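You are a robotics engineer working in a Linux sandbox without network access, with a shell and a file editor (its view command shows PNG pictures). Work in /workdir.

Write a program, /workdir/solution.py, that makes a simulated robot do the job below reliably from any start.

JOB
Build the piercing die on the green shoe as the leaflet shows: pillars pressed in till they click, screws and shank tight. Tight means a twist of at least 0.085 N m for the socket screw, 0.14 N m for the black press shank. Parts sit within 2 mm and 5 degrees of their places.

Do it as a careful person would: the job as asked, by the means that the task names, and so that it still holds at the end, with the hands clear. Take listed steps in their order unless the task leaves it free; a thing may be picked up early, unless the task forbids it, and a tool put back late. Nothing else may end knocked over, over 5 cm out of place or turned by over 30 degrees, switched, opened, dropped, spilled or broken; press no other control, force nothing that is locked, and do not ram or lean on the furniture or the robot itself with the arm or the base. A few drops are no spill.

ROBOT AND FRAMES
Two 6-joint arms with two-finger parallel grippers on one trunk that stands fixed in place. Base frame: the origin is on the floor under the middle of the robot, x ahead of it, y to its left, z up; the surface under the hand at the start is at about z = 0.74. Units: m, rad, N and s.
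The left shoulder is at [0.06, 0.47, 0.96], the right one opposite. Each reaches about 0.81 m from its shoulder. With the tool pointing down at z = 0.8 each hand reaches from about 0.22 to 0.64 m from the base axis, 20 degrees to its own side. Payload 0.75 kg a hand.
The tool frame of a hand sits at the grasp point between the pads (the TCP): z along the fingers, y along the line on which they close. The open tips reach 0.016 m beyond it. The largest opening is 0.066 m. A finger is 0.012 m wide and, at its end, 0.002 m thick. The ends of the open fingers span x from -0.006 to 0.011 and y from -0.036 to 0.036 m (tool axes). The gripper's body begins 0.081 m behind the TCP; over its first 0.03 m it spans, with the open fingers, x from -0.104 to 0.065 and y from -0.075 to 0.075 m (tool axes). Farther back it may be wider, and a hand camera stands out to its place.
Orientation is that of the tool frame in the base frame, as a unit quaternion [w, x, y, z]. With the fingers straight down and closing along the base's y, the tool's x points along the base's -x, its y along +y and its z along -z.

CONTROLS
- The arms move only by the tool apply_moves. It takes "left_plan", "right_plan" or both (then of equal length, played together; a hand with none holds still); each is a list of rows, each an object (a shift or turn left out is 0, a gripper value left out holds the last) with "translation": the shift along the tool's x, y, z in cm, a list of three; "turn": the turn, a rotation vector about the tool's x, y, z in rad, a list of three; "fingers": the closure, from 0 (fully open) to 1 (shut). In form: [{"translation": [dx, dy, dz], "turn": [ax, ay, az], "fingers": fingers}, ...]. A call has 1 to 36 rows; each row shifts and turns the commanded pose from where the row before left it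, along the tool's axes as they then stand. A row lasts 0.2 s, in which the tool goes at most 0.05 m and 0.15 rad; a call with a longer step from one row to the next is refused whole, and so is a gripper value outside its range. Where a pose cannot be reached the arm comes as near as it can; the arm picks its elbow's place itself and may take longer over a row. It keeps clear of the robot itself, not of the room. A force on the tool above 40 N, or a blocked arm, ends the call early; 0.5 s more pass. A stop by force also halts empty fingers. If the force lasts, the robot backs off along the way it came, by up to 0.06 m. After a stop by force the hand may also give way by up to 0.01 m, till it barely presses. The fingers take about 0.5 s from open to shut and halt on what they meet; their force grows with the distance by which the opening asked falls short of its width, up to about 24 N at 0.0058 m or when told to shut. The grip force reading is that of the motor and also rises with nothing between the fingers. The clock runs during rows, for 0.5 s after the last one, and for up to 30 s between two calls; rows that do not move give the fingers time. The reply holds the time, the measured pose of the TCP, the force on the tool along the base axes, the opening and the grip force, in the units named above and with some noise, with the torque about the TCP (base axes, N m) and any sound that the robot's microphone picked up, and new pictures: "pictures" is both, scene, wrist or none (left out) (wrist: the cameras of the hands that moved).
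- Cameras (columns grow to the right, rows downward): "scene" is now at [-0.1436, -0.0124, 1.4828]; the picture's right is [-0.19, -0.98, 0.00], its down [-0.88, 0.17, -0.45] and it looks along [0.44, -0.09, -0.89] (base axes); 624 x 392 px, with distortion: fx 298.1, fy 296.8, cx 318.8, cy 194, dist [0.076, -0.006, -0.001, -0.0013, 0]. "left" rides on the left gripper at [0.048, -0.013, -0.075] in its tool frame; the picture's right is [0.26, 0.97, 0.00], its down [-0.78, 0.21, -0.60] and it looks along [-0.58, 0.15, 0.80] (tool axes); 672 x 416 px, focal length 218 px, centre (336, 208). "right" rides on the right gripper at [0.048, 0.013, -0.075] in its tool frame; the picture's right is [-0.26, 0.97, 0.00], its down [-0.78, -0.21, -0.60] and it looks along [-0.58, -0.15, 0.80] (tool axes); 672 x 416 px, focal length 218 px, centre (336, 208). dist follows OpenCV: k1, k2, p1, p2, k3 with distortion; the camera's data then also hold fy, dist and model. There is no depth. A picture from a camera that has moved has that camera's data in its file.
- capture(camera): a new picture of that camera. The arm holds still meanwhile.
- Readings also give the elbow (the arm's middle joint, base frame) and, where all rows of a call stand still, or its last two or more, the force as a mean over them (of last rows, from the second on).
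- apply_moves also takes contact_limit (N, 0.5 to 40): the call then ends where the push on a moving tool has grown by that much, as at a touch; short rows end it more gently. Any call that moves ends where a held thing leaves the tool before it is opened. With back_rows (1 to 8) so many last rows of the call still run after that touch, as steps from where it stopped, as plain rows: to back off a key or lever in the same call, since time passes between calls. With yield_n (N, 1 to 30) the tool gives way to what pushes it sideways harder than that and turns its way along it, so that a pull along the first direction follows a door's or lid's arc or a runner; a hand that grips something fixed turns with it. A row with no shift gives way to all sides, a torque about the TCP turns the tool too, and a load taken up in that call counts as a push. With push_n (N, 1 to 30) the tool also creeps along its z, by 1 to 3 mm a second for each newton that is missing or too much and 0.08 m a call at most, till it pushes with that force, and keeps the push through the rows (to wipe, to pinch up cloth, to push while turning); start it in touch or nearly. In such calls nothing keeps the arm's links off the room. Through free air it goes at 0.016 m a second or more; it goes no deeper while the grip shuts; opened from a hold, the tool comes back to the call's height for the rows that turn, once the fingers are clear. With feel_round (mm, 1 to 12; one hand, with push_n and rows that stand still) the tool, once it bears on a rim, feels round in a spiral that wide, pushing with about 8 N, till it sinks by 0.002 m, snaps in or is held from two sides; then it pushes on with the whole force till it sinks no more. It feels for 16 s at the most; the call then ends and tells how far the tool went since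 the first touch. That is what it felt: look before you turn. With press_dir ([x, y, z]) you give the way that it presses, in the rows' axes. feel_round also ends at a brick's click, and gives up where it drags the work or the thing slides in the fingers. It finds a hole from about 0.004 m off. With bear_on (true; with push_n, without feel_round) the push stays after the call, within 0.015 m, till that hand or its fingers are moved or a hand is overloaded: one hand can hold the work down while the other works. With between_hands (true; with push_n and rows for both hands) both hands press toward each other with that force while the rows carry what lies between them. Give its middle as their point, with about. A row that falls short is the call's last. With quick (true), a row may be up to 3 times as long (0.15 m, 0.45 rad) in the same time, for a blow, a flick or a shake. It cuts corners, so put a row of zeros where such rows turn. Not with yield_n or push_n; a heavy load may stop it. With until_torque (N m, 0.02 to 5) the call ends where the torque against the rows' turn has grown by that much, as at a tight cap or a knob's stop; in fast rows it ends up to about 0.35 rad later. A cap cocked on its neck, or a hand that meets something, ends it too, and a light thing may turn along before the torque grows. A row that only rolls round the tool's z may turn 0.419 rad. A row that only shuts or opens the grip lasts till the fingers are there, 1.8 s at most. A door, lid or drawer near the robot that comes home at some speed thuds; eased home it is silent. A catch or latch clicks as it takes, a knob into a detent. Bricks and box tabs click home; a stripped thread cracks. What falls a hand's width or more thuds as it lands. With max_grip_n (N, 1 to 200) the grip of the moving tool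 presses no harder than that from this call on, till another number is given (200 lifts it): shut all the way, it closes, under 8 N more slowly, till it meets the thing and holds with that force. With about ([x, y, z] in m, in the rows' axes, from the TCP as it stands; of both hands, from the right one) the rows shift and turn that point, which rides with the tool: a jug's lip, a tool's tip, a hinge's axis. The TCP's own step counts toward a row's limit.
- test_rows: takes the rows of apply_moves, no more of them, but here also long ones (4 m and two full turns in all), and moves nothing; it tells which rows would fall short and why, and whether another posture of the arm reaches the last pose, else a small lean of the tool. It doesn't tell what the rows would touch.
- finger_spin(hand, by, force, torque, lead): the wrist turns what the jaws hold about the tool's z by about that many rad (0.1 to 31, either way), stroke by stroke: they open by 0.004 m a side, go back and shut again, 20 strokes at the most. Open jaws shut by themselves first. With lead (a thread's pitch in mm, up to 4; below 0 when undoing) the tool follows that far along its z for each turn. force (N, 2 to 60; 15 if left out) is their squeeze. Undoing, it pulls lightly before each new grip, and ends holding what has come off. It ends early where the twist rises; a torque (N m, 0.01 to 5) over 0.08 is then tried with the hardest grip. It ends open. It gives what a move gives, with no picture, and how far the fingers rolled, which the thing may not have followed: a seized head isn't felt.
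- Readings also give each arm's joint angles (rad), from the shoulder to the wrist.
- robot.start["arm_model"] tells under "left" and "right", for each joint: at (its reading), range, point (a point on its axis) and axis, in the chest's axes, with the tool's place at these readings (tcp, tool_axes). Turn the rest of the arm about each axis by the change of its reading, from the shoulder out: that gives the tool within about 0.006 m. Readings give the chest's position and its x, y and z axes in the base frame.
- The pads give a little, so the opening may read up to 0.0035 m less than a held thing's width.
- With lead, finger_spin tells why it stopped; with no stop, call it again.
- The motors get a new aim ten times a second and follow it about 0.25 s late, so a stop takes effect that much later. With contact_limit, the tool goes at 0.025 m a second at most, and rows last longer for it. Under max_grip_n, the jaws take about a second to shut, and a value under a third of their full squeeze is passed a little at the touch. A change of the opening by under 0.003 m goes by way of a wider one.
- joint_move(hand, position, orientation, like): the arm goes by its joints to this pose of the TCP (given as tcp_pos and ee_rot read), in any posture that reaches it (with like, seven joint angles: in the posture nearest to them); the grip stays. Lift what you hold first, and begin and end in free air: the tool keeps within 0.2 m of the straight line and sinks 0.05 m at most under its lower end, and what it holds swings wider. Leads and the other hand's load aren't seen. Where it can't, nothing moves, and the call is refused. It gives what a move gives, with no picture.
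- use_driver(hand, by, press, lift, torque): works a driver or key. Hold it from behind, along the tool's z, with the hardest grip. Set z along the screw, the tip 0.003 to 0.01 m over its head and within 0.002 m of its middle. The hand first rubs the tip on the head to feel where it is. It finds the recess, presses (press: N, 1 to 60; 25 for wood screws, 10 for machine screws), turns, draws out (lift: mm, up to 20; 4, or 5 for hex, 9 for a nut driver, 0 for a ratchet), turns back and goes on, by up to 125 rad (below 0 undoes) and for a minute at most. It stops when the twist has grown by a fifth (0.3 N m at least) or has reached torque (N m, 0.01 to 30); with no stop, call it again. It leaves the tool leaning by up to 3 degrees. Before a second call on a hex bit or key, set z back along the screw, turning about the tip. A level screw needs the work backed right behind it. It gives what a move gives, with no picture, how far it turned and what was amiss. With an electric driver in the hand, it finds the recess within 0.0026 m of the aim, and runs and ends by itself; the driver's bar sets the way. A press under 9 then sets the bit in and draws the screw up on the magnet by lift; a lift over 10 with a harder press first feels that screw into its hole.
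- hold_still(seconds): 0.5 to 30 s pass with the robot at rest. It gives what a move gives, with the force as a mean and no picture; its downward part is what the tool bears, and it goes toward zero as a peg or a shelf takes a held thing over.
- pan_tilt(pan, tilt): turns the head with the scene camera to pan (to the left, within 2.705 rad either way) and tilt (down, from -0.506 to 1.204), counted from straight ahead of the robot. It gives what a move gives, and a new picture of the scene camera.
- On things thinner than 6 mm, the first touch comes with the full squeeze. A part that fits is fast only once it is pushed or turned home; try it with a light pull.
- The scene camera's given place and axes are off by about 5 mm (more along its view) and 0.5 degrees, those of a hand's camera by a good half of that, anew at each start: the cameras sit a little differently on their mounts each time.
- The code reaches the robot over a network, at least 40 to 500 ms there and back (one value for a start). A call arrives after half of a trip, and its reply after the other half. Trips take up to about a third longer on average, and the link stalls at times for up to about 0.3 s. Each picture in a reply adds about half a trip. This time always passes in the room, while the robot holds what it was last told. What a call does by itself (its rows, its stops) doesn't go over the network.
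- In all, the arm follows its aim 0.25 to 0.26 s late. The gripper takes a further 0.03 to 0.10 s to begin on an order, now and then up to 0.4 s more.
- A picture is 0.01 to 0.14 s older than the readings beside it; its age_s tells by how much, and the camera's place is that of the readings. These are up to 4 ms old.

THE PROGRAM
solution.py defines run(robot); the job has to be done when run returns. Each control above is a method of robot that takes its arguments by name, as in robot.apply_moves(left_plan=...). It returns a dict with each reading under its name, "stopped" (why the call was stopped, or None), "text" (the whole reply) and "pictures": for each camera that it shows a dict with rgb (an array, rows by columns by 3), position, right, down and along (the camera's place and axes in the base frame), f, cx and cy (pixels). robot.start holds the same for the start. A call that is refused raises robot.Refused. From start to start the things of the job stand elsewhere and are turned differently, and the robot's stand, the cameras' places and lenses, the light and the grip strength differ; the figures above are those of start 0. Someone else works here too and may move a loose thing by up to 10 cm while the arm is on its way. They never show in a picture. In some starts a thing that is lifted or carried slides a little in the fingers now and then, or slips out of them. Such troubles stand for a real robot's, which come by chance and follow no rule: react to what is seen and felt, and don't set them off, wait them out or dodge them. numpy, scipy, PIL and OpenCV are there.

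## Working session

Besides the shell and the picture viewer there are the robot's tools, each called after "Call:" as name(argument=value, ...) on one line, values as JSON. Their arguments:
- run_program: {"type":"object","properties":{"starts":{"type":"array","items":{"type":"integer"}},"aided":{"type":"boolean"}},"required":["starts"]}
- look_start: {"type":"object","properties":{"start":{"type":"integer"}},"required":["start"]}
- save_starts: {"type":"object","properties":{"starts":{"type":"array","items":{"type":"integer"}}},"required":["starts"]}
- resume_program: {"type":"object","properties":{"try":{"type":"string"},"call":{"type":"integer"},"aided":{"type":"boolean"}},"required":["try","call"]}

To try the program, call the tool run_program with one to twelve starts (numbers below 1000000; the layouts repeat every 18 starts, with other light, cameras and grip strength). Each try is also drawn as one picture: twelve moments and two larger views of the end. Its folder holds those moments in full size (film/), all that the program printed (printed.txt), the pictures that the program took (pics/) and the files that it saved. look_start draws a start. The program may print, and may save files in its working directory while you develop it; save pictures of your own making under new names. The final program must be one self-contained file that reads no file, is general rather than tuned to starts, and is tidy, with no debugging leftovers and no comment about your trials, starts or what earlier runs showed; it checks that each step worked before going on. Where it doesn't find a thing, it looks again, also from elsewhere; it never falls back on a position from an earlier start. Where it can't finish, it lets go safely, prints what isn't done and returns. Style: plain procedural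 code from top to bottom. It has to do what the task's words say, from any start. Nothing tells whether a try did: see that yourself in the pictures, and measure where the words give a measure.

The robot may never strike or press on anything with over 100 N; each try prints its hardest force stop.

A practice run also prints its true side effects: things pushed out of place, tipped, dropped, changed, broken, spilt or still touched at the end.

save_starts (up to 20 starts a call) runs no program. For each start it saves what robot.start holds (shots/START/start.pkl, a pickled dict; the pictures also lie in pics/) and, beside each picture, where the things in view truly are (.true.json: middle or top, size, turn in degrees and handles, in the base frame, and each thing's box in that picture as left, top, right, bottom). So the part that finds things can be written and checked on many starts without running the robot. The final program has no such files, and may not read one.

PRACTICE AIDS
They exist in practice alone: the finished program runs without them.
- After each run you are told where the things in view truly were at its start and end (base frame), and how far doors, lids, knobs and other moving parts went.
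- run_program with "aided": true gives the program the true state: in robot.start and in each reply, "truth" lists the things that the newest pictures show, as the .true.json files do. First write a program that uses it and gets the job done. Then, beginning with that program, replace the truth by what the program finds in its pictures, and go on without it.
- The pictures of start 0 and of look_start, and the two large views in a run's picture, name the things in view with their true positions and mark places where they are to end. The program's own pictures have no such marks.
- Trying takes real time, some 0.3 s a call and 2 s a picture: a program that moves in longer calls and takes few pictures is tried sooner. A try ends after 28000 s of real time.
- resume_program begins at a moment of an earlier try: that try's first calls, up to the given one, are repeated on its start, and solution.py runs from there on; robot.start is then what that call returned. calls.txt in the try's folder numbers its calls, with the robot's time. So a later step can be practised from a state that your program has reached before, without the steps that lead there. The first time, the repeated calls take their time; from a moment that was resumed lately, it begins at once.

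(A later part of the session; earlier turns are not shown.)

Call:
run_program(starts=[0,12,13], aided=true)

```text
start 0: the program ran to its end; ended at 287 s after 135 calls; force stops 0; side effects: none; picture: runs/008_start0/film.png
truly, at the start (base frame, m): bright die plate middle [0.31, 0.206, 0.765], turned -78.0 degrees; black stripper plate middle [0.408, 0.226, 0.765], turned -78.0 degrees; red die spring middle [0.262, 0.067, 0.763], turned 1.0 degrees; red die spring middle [0.317, -0.069, 0.763], turned 70.0 degrees; piercing punch middle [0.526, 0.295, 0.777], turned -108.0 degrees; piercing punch middle [0.515, 0.26, 0.777], turned -108.0 degrees; piercing punch middle [0.504, 0.226, 0.777], turned -108.0 degrees; piercing punch middle [0.493, 0.192, 0.777], turned -108.0 degrees; grey punch plate middle [0.261, -0.299, 0.765], turned -79.0 degrees; blue pressure plate middle [0.349, -0.282, 0.765], turned -79.0 degrees; guide pillar middle [0.557, 0.39, 0.819], turned -108.0 degrees; socket screw middle [0.489, -0.151, 0.757], turned 145.0 degrees; guide pillar middle [0.54, 0.337, 0.819], turned -108.0 degrees; socket screw middle [0.517, 0.127, 0.757], turned 128.0 degrees; black press shank middle [0.553, -0.076, 0.765], turned 129.0 degrees; green die shoe middle [0.449, 0.0, 0.762], turned -90.0 degrees
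truly, at the end (base frame, m): bright die plate middle [0.31, 0.206, 0.765], turned -78.0 degrees; black stripper plate middle [0.408, 0.226, 0.765], turned -78.0 degrees; red die spring middle [0.262, 0.067, 0.763], turned 1.0 degrees; red die spring middle [0.317, -0.069, 0.763], turned 70.0 degrees; piercing punch middle [0.526, 0.295, 0.777], turned -108.0 degrees; piercing punch middle [0.515, 0.26, 0.777], turned -108.0 degrees; piercing punch middle [0.504, 0.226, 0.777], turned -108.0 degrees; piercing punch middle [0.493, 0.192, 0.777], turned -108.0 degrees; grey punch plate middle [0.261, -0.299, 0.765], turned -79.0 degrees; blue pressure plate middle [0.349, -0.282, 0.765], turned -79.0 degrees; guide pillar middle [0.557, 0.39, 0.819], turned -108.0 degrees; guide pillar middle [0.54, 0.337, 0.819], turned -108.0 degrees; socket screw middle [0.517, 0.127, 0.757], turned 128.0 degrees; black press shank middle [0.553, -0.076, 0.765], turned 129.0 degrees; orange hex key middle [0.446, -0.389, 0.809], turned -100.0 degrees; plate rest middle [0.305, -0.291, 0.75], turned -79.0 degrees
.33] F [2.0, 1.9, 5.2] op 0.066 0.0 
 right t 246.9 p [ 0.3594 -0.1588  0.9373] err [ -0.8  -1.9 -12.7] [-1.04  1.36 -0.12] F [-0.3, -1.5, -8.8] op 0.066 0.1 
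 right t 248.8 p [ 0.3281 -0.1651  0.9411] err [-1.  -1.7 -1.6] [-0.01  0.23 -0.08] F [-6.6, -8.6, -3.6] op 0.066 0.0 
 right t 250.6 p [ 0.3948 -0.1116  0.9545] err [-3.4 -1.8  4.5] [ 0.25 -0.05 -0.09] F [-12.5, -12.9, -4.4] op 0.066 0.0 
 right t 252.9 p [ 0.4642 -0.0558  0.8365] err [-3.2  0.4  4.1] [0.1  0.06 0.07] F [-20.0, -21.0, -1.2] op 0.066 0.1 
OUT OF REACH right [ 0.4219 -0.0218  0.95  ] 0.606488542630304
 right t 255.6 p [0.3737 0.0079 0.8486] err [ -2.8  -4.6 -21.7] [-2.05  1.32 -0.45] F [-1.7, -4.2, -7.1] op 0.066 0.0 
 right t 257.7 p [ 0.3728 -0.0379  0.8313] err [ -4.   -0.3 -14.1] [-1.35  1.13  0.12] F [12.1, 18.4, -3.5] op 0.066 0.0 
 right t 259.5 p [ 0.3856 -0.0412  0.9325] err [ -2.7  -1.4 -17.5] [-1.5   1.29 -0.17] F [-3.4, -3.0, -7.5] op 0.066 0.2 
 right t 261.3 p [ 0.398  -0.041   0.9432] err [-1.9  0.9  3. ] [ 0.4   0.09 -0.24] F [-15.1, -18.8, -4.6] op 0.066 0.1 
 right t 263.8 p [ 0.423  -0.0662  0.9459] err [-2.2  1.2 -4.1] [-0.41  0.56  0.63] F [-13.1, -14.3, -6.3] op 0.066 0.1 
 right t 266.5 p [ 0.4501 -0.0893  0.9078] err [-0.4  3.6  7.1] [ 0.45 -0.19  0.3 ] F [4.3, 5.2, 5.5] op 0.066 0.1 
 right t 268.0 p [ 0.435  -0.1194  0.9358] err [ -0.2   2.6 -14.2] [-0.7   1.1   0.59] F [14.5, 14.8, -0.4] op 0.066 0.1 
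 right t 269.9 p [ 0.4179 -0.151   0.868 ] err [ -1.9   0.2 -12.9] [-0.83  1.11  0.44] F [14.6, 13.6, -1.9] op 0.066 0.2 
 right t 271.6 p [ 0.4043 -0.114   0.9324] err [ -0.1  -2.8 -17.6] [-1.35  1.44  0.24] F [-1.1, -2.2, -8.2] op 0.066 0.1 
 right t 273.3 p [ 0.3893 -0.073   0.9483] err [ 0.4 -1.7  3.8] [ 0.24 -0.1   0.14] F [-14.5, -17.3, -5.1] op 0.066 0.1 
 right t 274.8 p [ 0.437  -0.0877  0.9533] err [-1.   1.8  3.3] [ 0.34  0.05 -0.41] F [-17.4, -17.3, -4.8] op 0.066 0.0 
 right t 276.6 p [ 0.4865 -0.1052  0.9315] err [-0.7  2.5  4.5] [ 0.2   0.16 -0.14] F [-13.3, -11.3, -2.0] op 0.066 0.1 
 right t 278.1 p [ 0.4644 -0.0841  0.9469] err [ 1.8 -0.5 -3.1] [-0.14  0.44 -0.65] F [-17.2, -16.4, -7.9] op 0.066 0.1 
 right t 279.8 p [ 0.4391 -0.0595  0.8995] err [ 1.1 -0.1 -7. ] [-0.74  0.94 -0.37] F [14.0, 15.2, 2.3] op 0.066 0.0 
 right t 282.2 p [ 0.4399 -0.0422  0.9211] err [ 1.4 -1.1  3.1] [ 0.32  0.17 -0.07] F [-15.3, -16.6, -3.4] op 0.066 0.0 
 right t 286.5 p [ 0.2531 -0.448   1.0221] err [3.1 2.  2.1] [0.69 0.11 0.34] F [9.7, 1.5, 3.6] op 0.066 0.1

start 12: the program ran to its end; ended at 261 s after 135 calls; force stops 0; side effects: none; picture: runs/008_start12/film.png
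truly, at the start (base frame, m): bright die plate middle [0.262, 0.246, 0.765], turned -70.0 degrees; black stripper plate middle [0.356, 0.28, 0.765], turned -70.0 degrees; red die spring middle [0.438, 0.308, 0.763], turned 1.0 degrees; red die spring middle [0.322, 0.008, 0.763], turned -60.0 degrees; piercing punch middle [0.542, 0.264, 0.777], turned -99.0 degrees; piercing punch middle [0.536, 0.229, 0.777], turned -99.0 degrees; piercing punch middle [0.53, 0.193, 0.777], turned -99.0 degrees; piercing punch middle [0.525, 0.158, 0.777], turned -99.0 degrees; grey punch plate middle [0.273, -0.251, 0.765], turned -88.0 degrees; blue pressure plate middle [0.363, -0.249, 0.765], turned -88.0 degrees; guide pillar middle [0.557, 0.363, 0.819], turned -99.0 degrees; socket screw middle [0.482, -0.238, 0.757], turned 26.0 degrees; guide pillar middle [0.549, 0.309, 0.819], turned -99.0 degrees; socket screw middle [0.463, -0.162, 0.757], turned 167.0 degrees; black press shank middle [0.595, -0.158, 0.753], turned -77.0 degrees; green die shoe middle [0.449, 0.0, 0.762], turned -90.0 degrees
truly, at the end (base frame, m): bright die plate middle [0.262, 0.246, 0.765], turned -70.0 degrees; black stripper plate middle [0.356, 0.28, 0.765], turned -70.0 degrees; red die spring middle [0.438, 0.308, 0.763], turned 1.0 degrees; red die spring middle [0.372, -0.077, 0.763], turned -61.0 degrees; piercing punch middle [0.542, 0.264, 0.777], turned -99.0 degrees; piercing punch middle [0.536, 0.229, 0.777], turned -99.0 degrees; piercing punch middle [0.53, 0.193, 0.777], turned -99.0 degrees; piercing punch middle [0.525, 0.158, 0.777], turned -99.0 degrees; grey punch plate middle [0.273, -0.251, 0.765], turned -88.0 degrees; blue pressure plate middle [0.363, -0.249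, 0.765], turned -88.0 degrees; guide pillar middle [0.557, 0.363, 0.819], turned -99.0 degrees; guide pillar middle [0.549, 0.309, 0.819], turned -99.0 degrees; black press shank middle [0.595, -0.158, 0.753], turned -77.0 degrees; plate rest middle [0.309, 0.263, 0.75], turned -70.0 degrees; plate rest middle [0.318, -0.25, 0.75], turned -88.0 degrees; orange hex key middle [0.552, -0.307, 0.809], turned -85.0 degrees
8, 0.7, 4.8] op 0.0659 0.1 
 right t 225.2 p [ 0.3598 -0.1591  0.9389] err [ -0.4  -2.2 -11.1] [-0.67  1.18 -0.13] F [0.8, -0.3, -6.7] op 0.0659 0.0 
 right t 227.0 p [ 0.3285 -0.1647  0.9457] err [-0.6 -1.3  3. ] [ 0.35 -0.09 -0.08] F [-5.1, -8.4, -2.3] op 0.0659 0.1 
 right t 228.6 p [ 0.3964 -0.1099  0.9547] err [-1.8 -0.1  4.7] [ 0.25 -0.05 -0.35] F [-11.7, -11.0, -2.8] op 0.0659 0.2 
 right t 230.8 p [ 0.4658 -0.0546  0.8359] err [-1.6  1.6  3.5] [ 0.06 -0.1   0.07] F [-18.2, -18.0, 0.6] op 0.0659 0.1 
OUT OF REACH right [ 0.4219 -0.0218  0.95  ] 0.606488542630304
 right t 233.2 p [0.3751 0.0094 0.8527] err [ -1.4  -3.1 -17.6] [-1.61  0.94 -0.54] F [11.6, 17.2, -1.9] op 0.0659 0.0 
 right t 235.1 p [ 0.3736 -0.0383  0.8305] err [ -3.2  -0.7 -14.9] [-1.5   1.11 -0.14] F [9.9, 15.1, -4.1] op 0.0659 0.0 
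 right t 236.8 p [ 0.3863 -0.0398  0.9326] err [ -2.   -0.  -17.4] [-1.51  1.04 -0.17] F [-0.2, 0.6, -7.1] op 0.0659 0.0 
 right t 238.3 p [ 0.3981 -0.0413  0.9451] err [-1.8  0.6  4.9] [ 0.32 -0.13 -0.14] F [-12.6, -15.5, -3.6] op 0.0659 0.0 
 right t 240.5 p [ 0.4239 -0.066   0.9468] err [-1.3  1.4 -3.2] [-0.33  0.32  0.47] F [2.3, 2.9, -0.3] op 0.0659 0.0 
 right t 243.1 p [ 0.4498 -0.0895  0.9082] err [-0.7  3.4  7.5] [ 0.49 -0.3   0.51] F [3.0, 2.5, 4.1] op 0.0659 0.1 
 right t 244.3 p [ 0.4353 -0.1185  0.9366] err [  0.1   3.5 -13.4] [-0.67  0.99  0.48] F [14.8, 13.3, 0.2] op 0.0659 0.0 
 right t 246.1 p [ 0.4173 -0.1497  0.8697] err [ -2.5   1.5 -11.2] [-0.72  1.13  0.66] F [11.5, 11.0, -3.1] op 0.0659 0.0 
 right t 247.6 p [ 0.4033 -0.1124  0.9378] err [ -1.1  -1.2 -12.2] [-1.09  1.24  0.23] F [-1.2, -1.5, -6.1] op 0.0659 0.0 
 right t 249.2 p [ 0.3893 -0.0719  0.949 ] err [ 0.4 -0.6  4.5] [ 0.35 -0.1   0.25] F [-11.0, -14.8, -3.8] op 0.0659 0.1 
 right t 250.7 p [ 0.4371 -0.0883  0.9542] err [-0.9  1.2  4.2] [ 0.26 -0.19 -0.16] F [-2.4, -1.3, 1.4] op 0.0659 0.0 
 right t 252.3 p [ 0.4857 -0.1061  0.9316] err [-1.5  1.6  4.6] [ 0.14 -0.09 -0.02] F [-18.7, -15.8, -3.2] op 0.0659 0.1 
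 right t 253.6 p [ 0.4631 -0.0842  0.9494] err [ 0.5 -0.6 -0.6] [-0.1   0.33 -0.29] F [-12.9, -13.4, -4.3] op 0.0659 0.0 
 right t 255.2 p [ 0.4402 -0.0582  0.91  ] err [2.2 1.2 3.5] [ 0.26 -0.02 -0.48] F [5.8, 5.2, 4.9] op 0.0659 0.0 
 right t 257.3 p [ 0.4399 -0.0414  0.9227] err [ 1.4 -0.3  4.7] [ 0.36 -0.06  0.04] F [-17.6, -20.0, -4.8] op 0.0659 0.0 
 right t 261.4 p [ 0.2526 -0.4486  1.0185] err [ 2.6  1.4 -1.5] [0.92 0.23 0.34] F [9.5, 1.8, 3.0] op 0.0659 0.0

start 13: the program ran to its end; ended at 309 s after 135 calls; force stops 0; side effects: none; picture: runs/008_start13/film.png
truly, at the start (base frame, m): bright die plate middle [0.282, 0.258, 0.765], turned -74.0 degrees; black stripper plate middle [0.378, 0.286, 0.765], turned -74.0 degrees; red die spring middle [0.331, 0.059, 0.763], turned 58.0 degrees; red die spring middle [0.567, 0.109, 0.763], turned -107.0 degrees; piercing punch middle [0.507, 0.276, 0.777], turned -89.0 degrees; piercing punch middle [0.507, 0.24, 0.777], turned -89.0 degrees; piercing punch middle [0.508, 0.204, 0.777], turned -89.0 degrees; piercing punch middle [0.508, 0.168, 0.777], turned -89.0 degrees; grey punch plate middle [0.294, -0.219, 0.765], turned -98.0 degrees; blue pressure plate middle [0.383, -0.231, 0.765], turned -98.0 degrees; guide pillar middle [0.505, 0.376, 0.819], turned -89.0 degrees; socket screw middle [0.585, -0.14, 0.757], turned 116.0 degrees; guide pillar middle [0.506, 0.321, 0.819], turned -89.0 degrees; socket screw middle [0.663, -0.224, 0.757], turned 156.0 degrees; black press shank middle [0.554, 0.033, 0.765], turned 66.0 degrees; green die shoe middle [0.449, 0.0, 0.762], turned -90.0 degrees
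truly, at the end (base frame, m): bright die plate middle [0.282, 0.258, 0.765], turned -74.0 degrees; black stripper plate middle [0.378, 0.286, 0.765], turned -74.0 degrees; red die spring middle [0.331, 0.059, 0.763], turned 58.0 degrees; red die spring middle [0.567, 0.109, 0.763], turned -107.0 degrees; piercing punch middle [0.507, 0.276, 0.777], turned -89.0 degrees; piercing punch middle [0.507, 0.24, 0.777], turned -89.0 degrees; piercing punch middle [0.508, 0.204, 0.777], turned -89.0 degrees; piercing punch middle [0.508, 0.168, 0.777], turned -89.0 degrees; grey punch plate middle [0.294, -0.219, 0.765], turned -98.0 degrees; blue pressure plate middle [0.383, -0.231, 0.765], turned -98.0 degrees; guide pillar middle [0.505, 0.376, 0.819], turned -89.0 degrees; guide pillar middle [0.506, 0.321, 0.819], turned -89.0 degrees; socket screw middle [0.663, -0.224, 0.757], turned 156.0 degrees; black press shank middle [0.554, 0.033, 0.765], turned 66.0 degrees; orange hex key middle [0.514, -0.34, 0.809], turned -90.0 degrees; plate rest middle [0.33, 0.272, 0.75], turned -74.0 degrees
0.53 -0.51  0.16] F [2.3, 3.5, 6.3] op 0.066 0.0 
 right t 265.4 p [ 0.3583 -0.1594  0.9377] err [ -1.9  -2.5 -12.3] [-0.83  1.51 -0.1 ] F [-0.4, -1.9, -7.5] op 0.066 0.1 
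 right t 267.4 p [ 0.328  -0.1659  0.9438] err [-1.1 -2.5  1.1] [0.11 0.12 0.15] F [-7.0, -9.1, -3.2] op 0.066 0.1 
 right t 269.5 p [ 0.3939 -0.1109  0.9532] err [-4.3 -1.1  3.2] [ 0.25 -0.05 -0.2 ] F [-13.6, -13.1, -4.9] op 0.066 0.0 
 right t 272.0 p [ 0.4652 -0.0548  0.8365] err [-2.2  1.4  4.1] [ 0.2   0.11 -0.28] F [-21.3, -21.4, -0.6] op 0.066 0.1 
OUT OF REACH right [ 0.4219 -0.0218  0.95  ] 0.606488542630304
 right t 274.8 p [0.3756 0.0077 0.8507] err [ -0.9  -4.8 -19.6] [-1.96  1.24 -0.38] F [-3.3, -4.5, -6.2] op 0.066 0.0 
 right t 277.0 p [ 0.374  -0.0389  0.831 ] err [ -2.8  -1.3 -14.4] [-1.35  1.14  0.02] F [11.9, 17.9, -3.6] op 0.066 0.1 
 right t 279.1 p [ 0.3855 -0.0411  0.9348] err [ -2.8  -1.3 -15.2] [-1.41  0.98 -0.02] F [-3.8, -4.2, -6.8] op 0.066 0.1 
 right t 281.0 p [ 0.3978 -0.0423  0.9441] err [-2.1 -0.4  3.9] [ 0.36 -0.02 -0.28] F [-14.3, -17.2, -3.5] op 0.066 0.1 
 right t 283.7 p [ 0.4238 -0.0667  0.9469] err [-1.4  0.7 -3.1] [-0.33  0.32  0.55] F [5.9, 7.2, 3.3] op 0.066 0.0 
 right t 286.6 p [ 0.4503 -0.091   0.9062] err [-0.2  1.9  5.5] [0.36 0.02 0.66] F [5.5, 6.4, 5.1] op 0.066 0.0 
 right t 288.2 p [ 0.4359 -0.1193  0.9384] err [  0.7   2.7 -11.6] [-0.6   0.77  0.7 ] F [16.2, 15.2, 1.2] op 0.066 0.0 
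 right t 290.3 p [ 0.418  -0.1508  0.8706] err [ -1.8   0.4 -10.3] [-0.88  1.33  0.44] F [14.2, 13.3, -2.1] op 0.066 0.1 
 right t 292.2 p [ 0.4039 -0.1131  0.9378] err [ -0.5  -1.9 -12.2] [-0.96  1.14  0.23] F [-3.3, -5.5, -7.4] op 0.066 0.1 
 right t 294.2 p [ 0.3887 -0.0734  0.9491] err [-0.2 -2.1  4.6] [0.23 0.01 0.25] F [-13.0, -17.0, -5.1] op 0.066 0.1 
 right t 295.9 p [ 0.4355 -0.0893  0.9535] err [-2.5  0.2  3.5] [ 0.    0.   -0.28] F [-16.9, -16.9, -6.4] op 0.066 0.0 
 right t 297.9 p [ 0.4847 -0.1072  0.9302] err [-2.5  0.5  3.2] [ 0.11  0.03 -0.14] F [-21.7, -18.8, -4.6] op 0.066 0.0 
 right t 299.6 p [ 0.4632 -0.0854  0.9512] err [ 0.6 -1.8  1.2] [ 0.14 -0.08 -0.43] F [-18.5, -18.2, -7.6] op 0.066 0.0 
 right t 301.5 p [ 0.4391 -0.0594  0.9062] err [ 1.1  0.  -0.3] [-0.04  0.11 -0.12] F [9.6, 11.1, 4.8] op 0.066 0.0 
 right t 304.0 p [ 0.4393 -0.0421  0.9222] err [ 0.8 -1.   4.2] [0.11 0.02 0.04] F [-20.2, -22.8, -5.0] op 0.066 0.1 
 right t 308.6 p [ 0.253  -0.4481  1.0211] err [3.  1.9 1.1] [ 0.92 -0.11  0.46] F [9.2, 2.1, 3.5] op 0.066 0.0
```

```bash
cd /workdir; cat > vis0.py <<'E'
# offline edge fitter used to measure geometry
import numpy as np, cv2, pickle
from scipy.spatial.transform import Rotation as Rot
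from xlib import *
def T_(R,p): T=np.eye(4); T[:3,:3]=R; T[:3,3]=p; return T
def inv(T): return T_(T[:3,:3].T,-T[:3,:3].T@T[:3,3])
def ex(v): return T_(Rot.from_rotvec(v[3:]).as_matrix(),v[:3])
def lg(T): return np.r_[T[:3,3],Rot.from_matrix(T[:3,:3]).as_rotvec()]
def camT(c):
    U,_,V=np.linalg.svd(np.array([c['right'],c['down'],c['along']]).T); return T_(U@V,c['position'])
def proj(c,T,P):
    Q=P@T[:3,:3].T+T[:3,3]; return Q[:,:2]/Q[:,2:]*c['f']+[c['cx']-.5,c['cy']-.5]
def green(rgb):
    r,g,b=np.moveaxis(cv2.GaussianBlur(rgb,(0,0),0.6).astype(np.float32)+4,2,0)
    return np.log(g/r)
E
cat > t1.py <<'E'
from vis0 import *
L=pickle.load(open('runs/008_start0/log.pkl','rb'))
ims=[]
P=np.array([[-.048,-.104,0],[.048,-.104,0],[.048,.104,0],[-.048,.104,0]])+[.449,0,.76]
for h,_,r in L:
    if h in r.get('pictures',{}) and h!='scene':
        c=r['pictures'][h]; im=c['rgb'][...,::-1].copy()
        cv2.polylines(im,[proj(c,inv(camT(c)),P).astype(np.int32)],True,(0,0,255)); ims.append(im[::2,::2])
print(len(ims))
ims=ims[:10]+ims[34:44]
cv2.imwrite('v/a.png',np.vstack([np.hstack(ims[i:i+5]) for i in range(0,20,5)]))
E
python3 t1.py
```

```text
68
```

View /workdir/v/a.png

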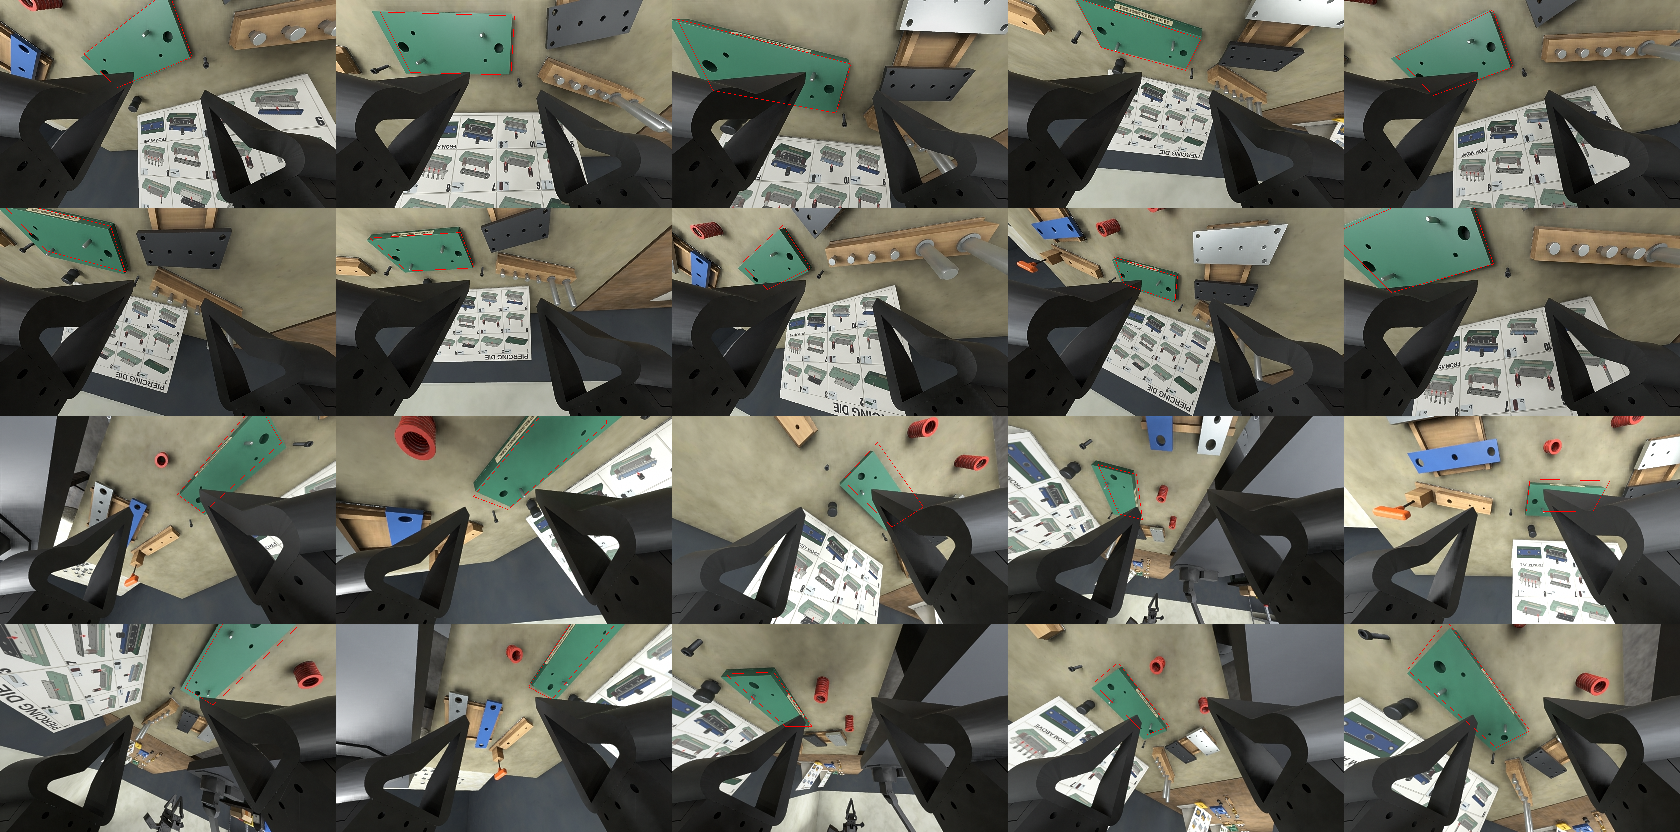

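```bash
cd /workdir; cat > vis1.py <<'E'
from vis0 import *
mm=1e-3
def ring(r,z,x=0,y=0,n=16):
    a=(np.arange(n)+.5)*2*np.pi/n; c,s=np.cos(a),np.sin(a)
    return np.c_[x+r*c,y+r*s,z+0*a],np.c_[-s,c,0*a]
def line(a,b,step):
    a,b=np.array(a,float),np.array(b,float); L=np.linalg.norm(b-a); n=max(2,int(L/step)); t=(np.arange(n)+.5)/n
    return a+t[:,None]*(b-a),np.tile((b-a)/L,(n,1))
def slab_edges(g,eye):
    lx,ly,th=g['size']; x,y=lx/2,ly/2; out=[]; C=[(-x,-y),(x,-y),(x,y),(-x,y)]
    seen=[eye[1]<-y,eye[0]>x,eye[1]>y,eye[0]<-x]
    for i in range(4):
        a,b=C[i],C[(i+1)%4]; out.append(line((*a,0),(*b,0),4*mm)+(i,))
        if seen[i]: out.append(line((*a,-th),(*b,-th),6*mm)+(4+i,))
    for k,(hx,hy,r) in enumerate(g['holes']): out.append(ring(r,0,hx,hy,12 if r<5*mm else 24)+(10+k,))
    return np.vstack([o[0] for o in out]),np.vstack([o[1] for o in out]),np.concatenate([[o[2]]*len(o[0]) for o in out])
def prep(c):
    im=np.sqrt(c['rgb'].astype(np.float32)/255+0.02)
    im=cv2.GaussianBlur(im,(0,0),0.7)
    c['gx']=cv2.Sobel(im,cv2.CV_32F,1,0)/8; c['gy']=cv2.Sobel(im,cv2.CV_32F,0,1)/8
    xx=(c['gx']**2).sum(2); yy=(c['gy']**2).sum(2); xy=(c['gx']*c['gy']).sum(2); maps=[]
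    for k in range(8):
        co,si=np.cos(k*np.pi/8),np.sin(k*np.pi/8); gn=co*co*xx+si*si*yy+2*co*si*xy
        maps.append(gn/(gn+4*(xx+yy-gn)+0.012**2)*c['free'])
    c['maps']={}
    for s in (1,3,7):
        k=cv2.getStructuringElement(cv2.MORPH_ELLIPSE,(s,s))
        c['maps'][s]=np.array([cv2.GaussianBlur(cv2.dilate(m.astype(np.float32),k),(0,0),0.3+s*0.35) for m in maps])
    return c
def jac(c,T,P):
    "image jacobian for T@ex(d)"
    Q=P@T[:3,:3].T+T[:3,3]; z=Q[:,2]
    A=np.zeros((len(P),2,3)); A[:,0,0]=A[:,1,1]=c['f']/z; A[:,:,2]=-c['f']*Q[:,:2]/z[:,None]**2
    A=A@T[:3,:3]
    return np.concatenate([A,np.cross(P[:,None,:],A)],2)
def view(c,T,P,D):
    u=proj(c,T,P); J=jac(c,T,P); t=np.einsum('nij,nj->ni',J[:,:,:3],D); t/=np.linalg.norm(t,axis=1,keepdims=True)+1e-9
    n=np.c_[t[:,1],-t[:,0]]; H,W=c['free'].shape
    ok=(u[:,0]>3)&(u[:,0]<W-4)&(u[:,1]>3)&(u[:,1]<H-4)&((P@T[2,:3]+T[2,3])>0.02)
    ok[ok]=c['free'][u[ok,1].round().astype(int),u[ok,0].round().astype(int)]>0
    return u,n,J,ok
def coarse(c,T,P,D,C,rng):
    u,n,J,ok=view(c,T,P,D)
    if ok.sum()<10: return np.zeros(6)
    u,n,J=u[ok],n[ok],J[ok]; b=np.round(np.arctan2(n[:,1],n[:,0])/np.pi*8).astype(int)%8
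    H,W=c['free'].shape; Ci=np.linalg.inv(C)
    X=rng.multivariate_normal(np.zeros(6),C*1.5,1500); G=np.einsum('nij,nik->jk',J,J)/len(J)
    for s,sg in ((7,4),(7,2.5),(3,2),(3,1.2),(1,.8),(1,.5)):
        v=np.rint(u+(X@J.reshape(-1,6).T).reshape(len(X),-1,2)).astype(int)
        sc=c['maps'][s][b,v[...,1].clip(0,H-1),v[...,0].clip(0,W-1)].mean(1)-0.004*np.einsum('ni,ij,nj->n',X,Ci,X)
        top=X[np.argsort(-sc)[:25]]
        X=np.vstack([top,np.repeat(top,24,0)+rng.multivariate_normal(np.zeros(6),np.linalg.inv(Ci+G*4/sg**2),600)])
    return top[0]
def edges(c,u,n,L):
    s=np.arange(-L,L+.01,.5); t=np.c_[-n[:,1],n[:,0]]; g=0
    for k in (-1,0,1):
        xy=(u[:,None]+k*t[:,None]+s[None,:,None]*n[:,None]).astype(np.float32)
        g=g+cv2.remap(c['gx'],xy,None,cv2.INTER_CUBIC)*n[:,None,:1]+cv2.remap(c['gy'],xy,None,cv2.INTER_CUBIC)*n[:,None,1:]
    g=np.linalg.norm(g,axis=2)/3
    pk=(g[:,1:-1]>=g[:,:-2])&(g[:,1:-1]>g[:,2:])
    w=pk*np.sqrt(g[:,1:-1])*np.exp(-.5*(s[1:-1]/(L*.6))**2); k=w.argmax(1)+1; i=np.arange(len(u))
    a,b,d=g[i,k-1],g[i,k],g[i,k+1]
    return s[k]+.25*(a-d)/np.minimum(a-2*b+d,-1e-9),np.where(w.max(1)>0,b,0)
def refine(c,T0,d,items,C):
    "items: list of (edge function, pose in reference frame)"
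    Ci=np.linalg.inv(C)
    for L,sg in ((4,1.5),(3,1),(2.5,.6),(2.5,.45),(2.5,.45)):
        T=T0@ex(d); P,D,I=items(inv(T)[:3,3])
        u,n,J,ok=view(c,T,P,D)
        if ok.sum()<10: return None
        u,n,J,P,I=u[ok],n[ok],J[ok],P[ok],I[ok]
        e,st=edges(c,u,n,L); A=np.einsum('ni,nij->nj',n,J); x=np.zeros(6)
        for it in range(4):
            res=e-A@x; w=st**2/(st**2+0.012**2)/(1+(res/sg)**2)**2
            H=A.T@(w[:,None]*A); x=np.linalg.solve(H+Ci,A.T@(w*e)-Ci@d)
        d=lg(ex(d)@ex(x))
    return dict(T=T0@ex(d),d=d,H=H,w=w,res=res,uv=u+n*e[:,None],n=n,I=I,P=P,score=w.mean())
def free_from(rgbs):
    g=np.percentile(np.array([r.max(2) for r in rgbs]),85,axis=0)
    sd=np.std(np.array([r.max(2).astype(np.float32) for r in rgbs]),axis=0)
    return g,sd
GEO=dict(
 shoe=dict(size=(208*mm,96*mm,20*mm),holes=np.array([(-83,0,8),(83,0,8),(-57,19,3),(57,-19,3)])*mm),
 die=dict(size=(132*mm,56*mm,11*mm),holes=np.array([(x,y,3.6) for x in(-57,57) for y in(-19,19)]+[(x,0,3.2) for x in(-48,-16,16,48)])*mm),
 strip=dict(size=(132*mm,56*mm,10*mm),holes=np.array([(x,y,3.6) for x in(-57,57) for y in(-19,19)]+[(x,0,3.5) for x in(-48,-16,16,48)])*mm),
 grey=dict(size=(198*mm,42*mm,10*mm),holes=np.array([(x,0,9) for x in(-83,83)]+[(x,0,4.8) for x in(-48,-16,16,48)])*mm),
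 blue=dict(size=(198*mm,42*mm,10*mm),holes=np.array([(x,0,9) for x in(-83,83)]+[(0,0,6)])*mm))
NAMES=dict(shoe='green die shoe',die='bright die plate',strip='black stripper plate',grey='grey punch plate',blue='blue pressure plate')
E
cat > t1.py <<'E'
from vis1 import *
L=pickle.load(open('runs/008_start0/log.pkl','rb'))
out=[]
for hand in('left','right'):
    R=[r['pictures'][h]['rgb'] for h,_,r in L if h==hand and h in r.get('pictures',{})]
    g,sd=free_from(R); out.append(np.hstack([g,sd*4]))
cv2.imwrite('v/a.png',np.vstack(out).clip(0,255).astype(np.uint8))
E
python3 t1.py
```

```text
(no output)
```

View /workdir/v/a.png

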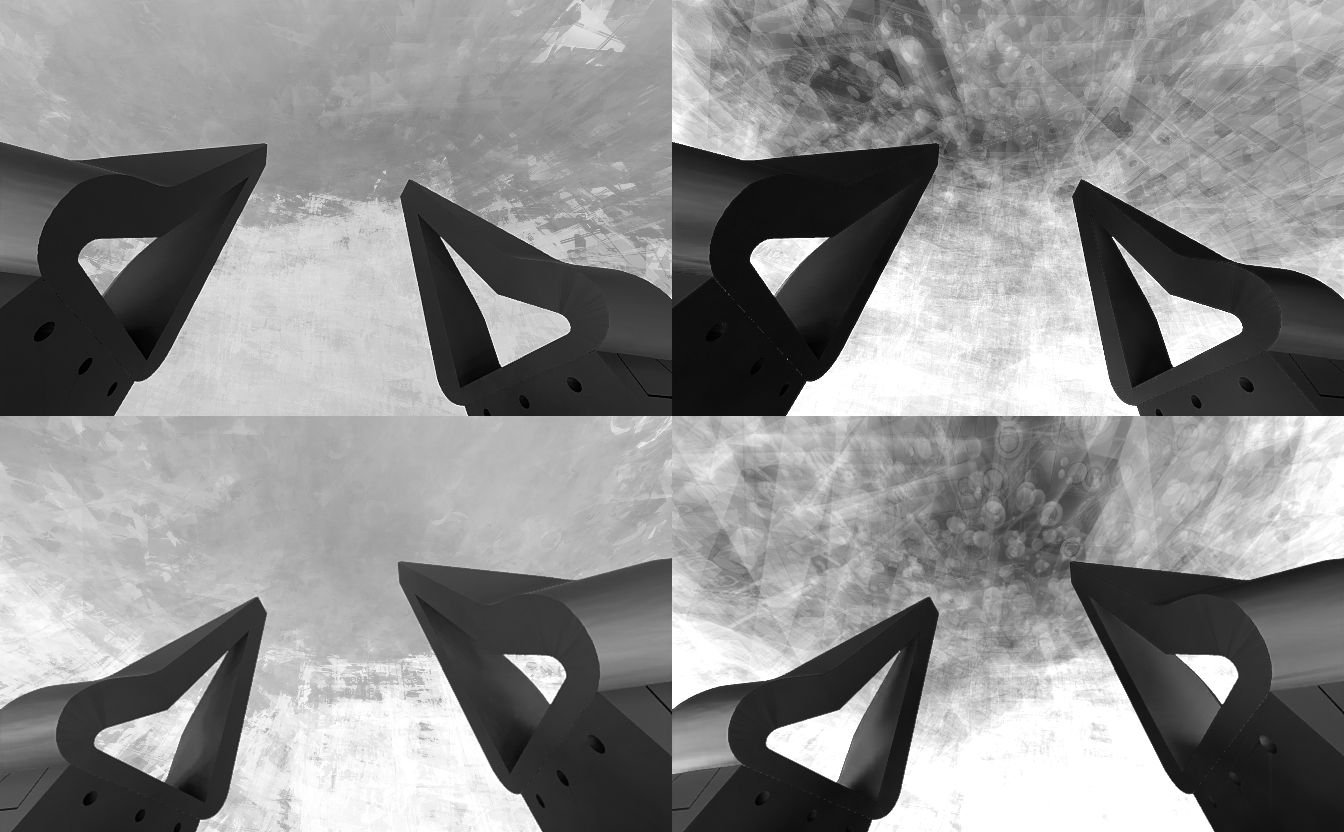

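```bash
cd /workdir; cat > t2.py <<'E'
from vis1 import *
import json
rng=np.random.default_rng(0)
OUT={}
for st in (0,12,13):
    L=pickle.load(open(f'runs/008_start{st}/log.pkl','rb'))
    truth={}
    for c in('scene','left','right'):
        for t in json.load(open(f'shots/{st}/pics/000_{c}.true.json'))['things']: truth[t['name']]=t
    W={k:T_(rz(rad(truth[n]['yaw'])),truth[n]['centre'][:2]+[0.76 if k=='shoe' else truth[n]['foot_top_z'][1]]) for k,n in NAMES.items()}
    V=[]
    for hand in('left','right'):
        rs=[r for h,_,r in L if h==hand and h in r.get('pictures',{})]
        g,sd=free_from([r['pictures'][hand]['rgb'] for r in rs])
        m=(g<95).astype(np.uint8); m=cv2.morphologyEx(m,cv2.MORPH_CLOSE,np.ones((45,45))); free=1-cv2.dilate(m,np.ones((9,9)))
        for r in rs:
            c=dict(r['pictures'][hand]); c['free']=free; prep(c)
            Tc=camT(c); A=np.diag([6e-3]*3+[rad(2)]*3)**2
            def items(eye):
                o=[]
                for i,k in enumerate(W):
                    Tk=inv(Tc)@W[k]; P,D,I=slab_edges(GEO[k],inv(Tk)[:3,3]+Tk[:3,:3].T@eye)
                    o.append((P@Tk[:3,:3].T+Tk[:3,3],D@Tk[:3,:3].T,I+100*i))
                return [np.concatenate(x) for x in zip(*o)]
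            P,D,I=items(np.zeros(3)); d=coarse(c,np.eye(4),P,D,A,rng); f=refine(c,np.eye(4),d,items,A)
            Tw=Tc@inv(f['T']); fits={}
            for k in W:
                Ck=np.diag([1e-3]*3+[rad(.7)]*3)**2
                fk_=refine(c,inv(Tw)@W[k],np.zeros(6),lambda e:slab_edges(GEO[k],e),Ck)
                if fk_: fits[k]=fk_
            for k in('gx','gy','maps'): del c[k]
            V.append(dict(hand=hand,c=c,Tc=Tc,Tw=Tw,fits=fits,r={k:v for k,v in r.items() if k!='pictures'},score=f['score']))
            if st==0: print(hand,'%.2f'%f['score'],np.round((Tw[:3,3]-Tc[:3,3])*1e3,1),np.round(deg(Rot.from_matrix(Tw[:3,:3]@Tc[:3,:3].T).as_rotvec()),1),{k:round(v['score'],2) for k,v in fits.items()}) if len(V)%4==0 else 0
    OUT[st]=(W,V)
pickle.dump(OUT,open('cal.pkl','wb'))
E
time python3 t2.py | sed 's/np.float64//g'
cat > t3.py <<'E'
from vis1 import *
OUT=pickle.load(open('cal.pkl','rb'))
# residual offsets of each feature in the plane of the part
for k in GEO:
    print(k); acc={}
    for st,(W,V) in OUT.items():
        for v in V:
            f=v['fits'].get(k)
            if f is None or f['score']<0.4 or np.linalg.norm(f['T'][:3,3])>0.26: continue
            c=v['c']; Ti=inv(f['T']); ray=np.c_[(f['uv']-[c['cx']-.5,c['cy']-.5])/c['f'],np.ones(len(f['uv']))]@Ti[:3,:3].T
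            X=Ti[:3,3]+ray*((f['P'][:,2]-Ti[2,3])/ray[:,2])[:,None]
            for i in set(f['I']): acc.setdefault(i,[]).append(X[(f['I']==i)&(f['w']>0.003)])
    for i in sorted(acc):
        X=np.vstack(acc[i])*1e3
        if i<10: print('  edge',i,len(X),np.round(np.percentile(X[:,(i+1)%2],[25,50,75]),2))
        else:
            from scipy.optimize import least_squares
            s=least_squares(lambda p:np.hypot(X[:,0]-p[0],X[:,1]-p[1])-p[2],GEO[k]['holes'][i-10]*1e3,loss='cauchy',f_scale=.3); print('  hole',len(X),np.round(s.x,2),round(np.median(abs(s.fun)),2))
E
python3 t3.py
```

```text
left 0.42 [ 2.7 -1.2 -0.6] [ 1.2 -0.5 -0.6] {'shoe': (0.74), 'die': (0.67), 'strip': (0.55)}
left 0.49 [ 2.5 -0.2 -0.6] [ 1.7  0.7 -0.7] {'shoe': (0.68), 'strip': (0.39), 'grey': (0.85), 'blue': (0.7)}
left 0.53 [ 2.7 -2.1 -2.1] [ 1.5 -0.1 -0.5] {'shoe': (0.6), 'die': (0.58), 'strip': (0.63)}
left 0.40 [ 2.5 -1.1 -1.8] [ 1.7 -0.1 -0.6] {'shoe': (0.72), 'die': (0.45), 'strip': (0.43), 'blue': (0.03)}
left 0.41 [ 1.6 -0.8 -2. ] [ 1.5 -0.3 -0.6] {'shoe': (0.6), 'die': (0.46), 'strip': (0.55)}
left 0.40 [ 1.8 -0.9 -1.1] [ 1.6 -0.2 -0.7] {'shoe': (0.49), 'die': (0.48), 'strip': (0.6)}
left 0.52 [ 0.5 -0.2 -2.9] [ 1.4 -0.4 -0.6] {'shoe': (0.64), 'strip': (0.5)}
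left 0.62 [-0.8 -1.1 -2.6] [ 1.6 -0.5 -0.6] {'shoe': (0.7), 'strip': (0.45)}
right 0.56 [ 8.8 -7.   1.2] [-1.8  2.1  0. ] {'shoe': (0.67), 'grey': (0.87), 'blue': (0.5)}
right 0.54 [  2.9 -10.7  -1.3] [0.1 1.2 2.2] {'shoe': (0.63), 'die': (0.48), 'strip': (0.54)}
right 0.48 [ 5.4 -9.2  3.5] [0.3 3.1 2. ] {'shoe': (0.64), 'strip': (0.51)}
right 0.41 [ 6.9 -6.3  5.1] [0.2 3.3 1.9] {'shoe': (0.7), 'die': (0.6), 'strip': (0.47), 'grey': (0.38), 'blue': (0.54)}
right 0.67 [ 2.6 -5.2  3.8] [0.7 2.7 1.9] {'shoe': (0.69)}
right 0.41 [ 4.9 -5.6  5. ] [0.4 3.1 1.9] {'shoe': (0.58), 'die': (0.57), 'strip': (0.56), 'blue': (0.51)}
right 0.44 [ 6.2 -9.2  2.9] [0.2 3.4 2. ] {'shoe': (0.61), 'die': (0.54), 'strip': (0.48)}
right 0.47 [ 4.9 -6.8  5. ] [1.  3.5 1.7] {'shoe': (0.69), 'strip': (0.02), 'blue': (0.79)}
right 0.46 [ 4.5 -7.5  4.8] [0.5 3.  2.3] {'shoe': (0.62), 'die': (0.7), 'strip': (0.43)}
shoe
  edge 0 2978 [-48.16 -48.   -47.9 ]
  edge 1 1404 [103.91 103.97 104.04]
  edge 2 3128 [47.91 47.99 48.06]
  edge 3 1397 [-104.06 -104.01 -103.96]
  edge 4 1138 [-48.24 -48.02 -47.61]
  edge 5 215 [104.11 104.26 104.4 ]
  edge 7 167 [-104.15 -103.83 -103.32]
  hole 1495 [-83.02   0.06   8.  ] 0.12
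  hole 1570 [83.07  0.06  7.97] 0.12
  hole 577 [-56.99  20.83   3.05] 0.22
  hole 669 [ 57.03 -20.54   2.98] 0.27
die
  edge 0 189 [-28.04 -27.99 -27.94]
  edge 1 189 [65.96 66.03 66.09]
  edge 2 487 [27.93 27.98 28.03]
  edge 3 94 [-66.06 -66.01 -65.96]
  edge 4 85 [-27.89 -27.72 -27.02]
  edge 5 54 [65.21 65.8  65.88]
  edge 6 35 [27.47 27.71 27.96]
  edge 7 1 [-65.9 -65.9 -65.9]
  hole 42 [-56.88 -19.47   3.66] 0.52
  hole 95 [-57.15  20.47   3.28] 0.24
  hole 77 [ 56.89 -19.57   3.66] 0.48
  hole 148 [56.85 19.59  3.57] 0.58
  hole 89 [-49.05  -0.04   2.72] 0.14
  hole 122 [-16.49   0.01   2.71] 0.11
  hole 124 [16.56 -0.06  2.68] 0.1
  hole 117 [49.05 -0.09  2.69] 0.14
strip
  edge 0 446 [-28.14 -28.04 -27.97]
  edge 1 280 [65.94 65.99 66.09]
  edge 2 578 [27.87 27.95 28.01]
  edge 3 175 [-66.06 -66.03 -65.98]
  edge 4 234 [-27.93 -27.82 -27.71]
  edge 5 95 [64.92 65.32 65.67]
  edge 7 13 [-65.8  -65.63 -65.43]
  hole 93 [-56.84 -19.2    3.83] 0.61
  hole 122 [-56.87  20.26   3.17] 0.3
  hole 178 [ 56.94 -19.72   3.76] 0.52
  hole 205 [56.89 20.04  3.11] 0.35
  hole 155 [-48.51  -0.3    2.94] 0.3
  hole 187 [-16.21  -0.41   2.94] 0.19
  hole 218 [16.62 -0.48  2.91] 0.24
  hole 197 [49.02 -0.44  3.07] 0.28
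grey
  edge 0 176 [-21.14 -21.06 -21.  ]
  edge 1 40 [98.86 98.94 99.1 ]
  edge 2 289 [20.98 21.05 21.21]
  edge 3 70 [-99.03 -98.95 -98.86]
  edge 4 8 [-20.78 -20.71 -20.64]
  edge 6 32 [20.85 20.9  20.95]
  edge 7 7 [-99.08 -98.97 -98.91]
  hole 136 [-82.74   0.01   8.5 ] 0.22
  hole 93 [82.56 -0.05  8.61] 0.34
  hole 54 [-48.72  -0.18   4.36] 0.29
  hole 54 [-16.49  -0.02   4.39] 0.27
  hole 56 [16.27 -0.05  4.4 ] 0.29
  hole 48 [48.31 -0.35  4.37] 0.23
blue
  edge 0 253 [-21.11 -21.04 -20.98]
  edge 1 32 [99.08 99.16 99.22]
  edge 2 446 [20.92 20.98 21.03]
  edge 3 131 [-99.1  -99.   -98.89]
  edge 4 150 [-20.74 -20.56 -20.45]
  edge 6 31 [20.96 21.04 21.09]
  edge 7 24 [-98.99 -98.59 -98.31]
  hole 266 [-82.76  -0.32   8.4 ] 0.22
  hole 69 [82.7  -0.36  7.96] 0.25
  hole 151 [-0.03 -0.11  5.99] 0.19
real	2m4.562s
user	2m33.797s
sys	0m11.325s
```

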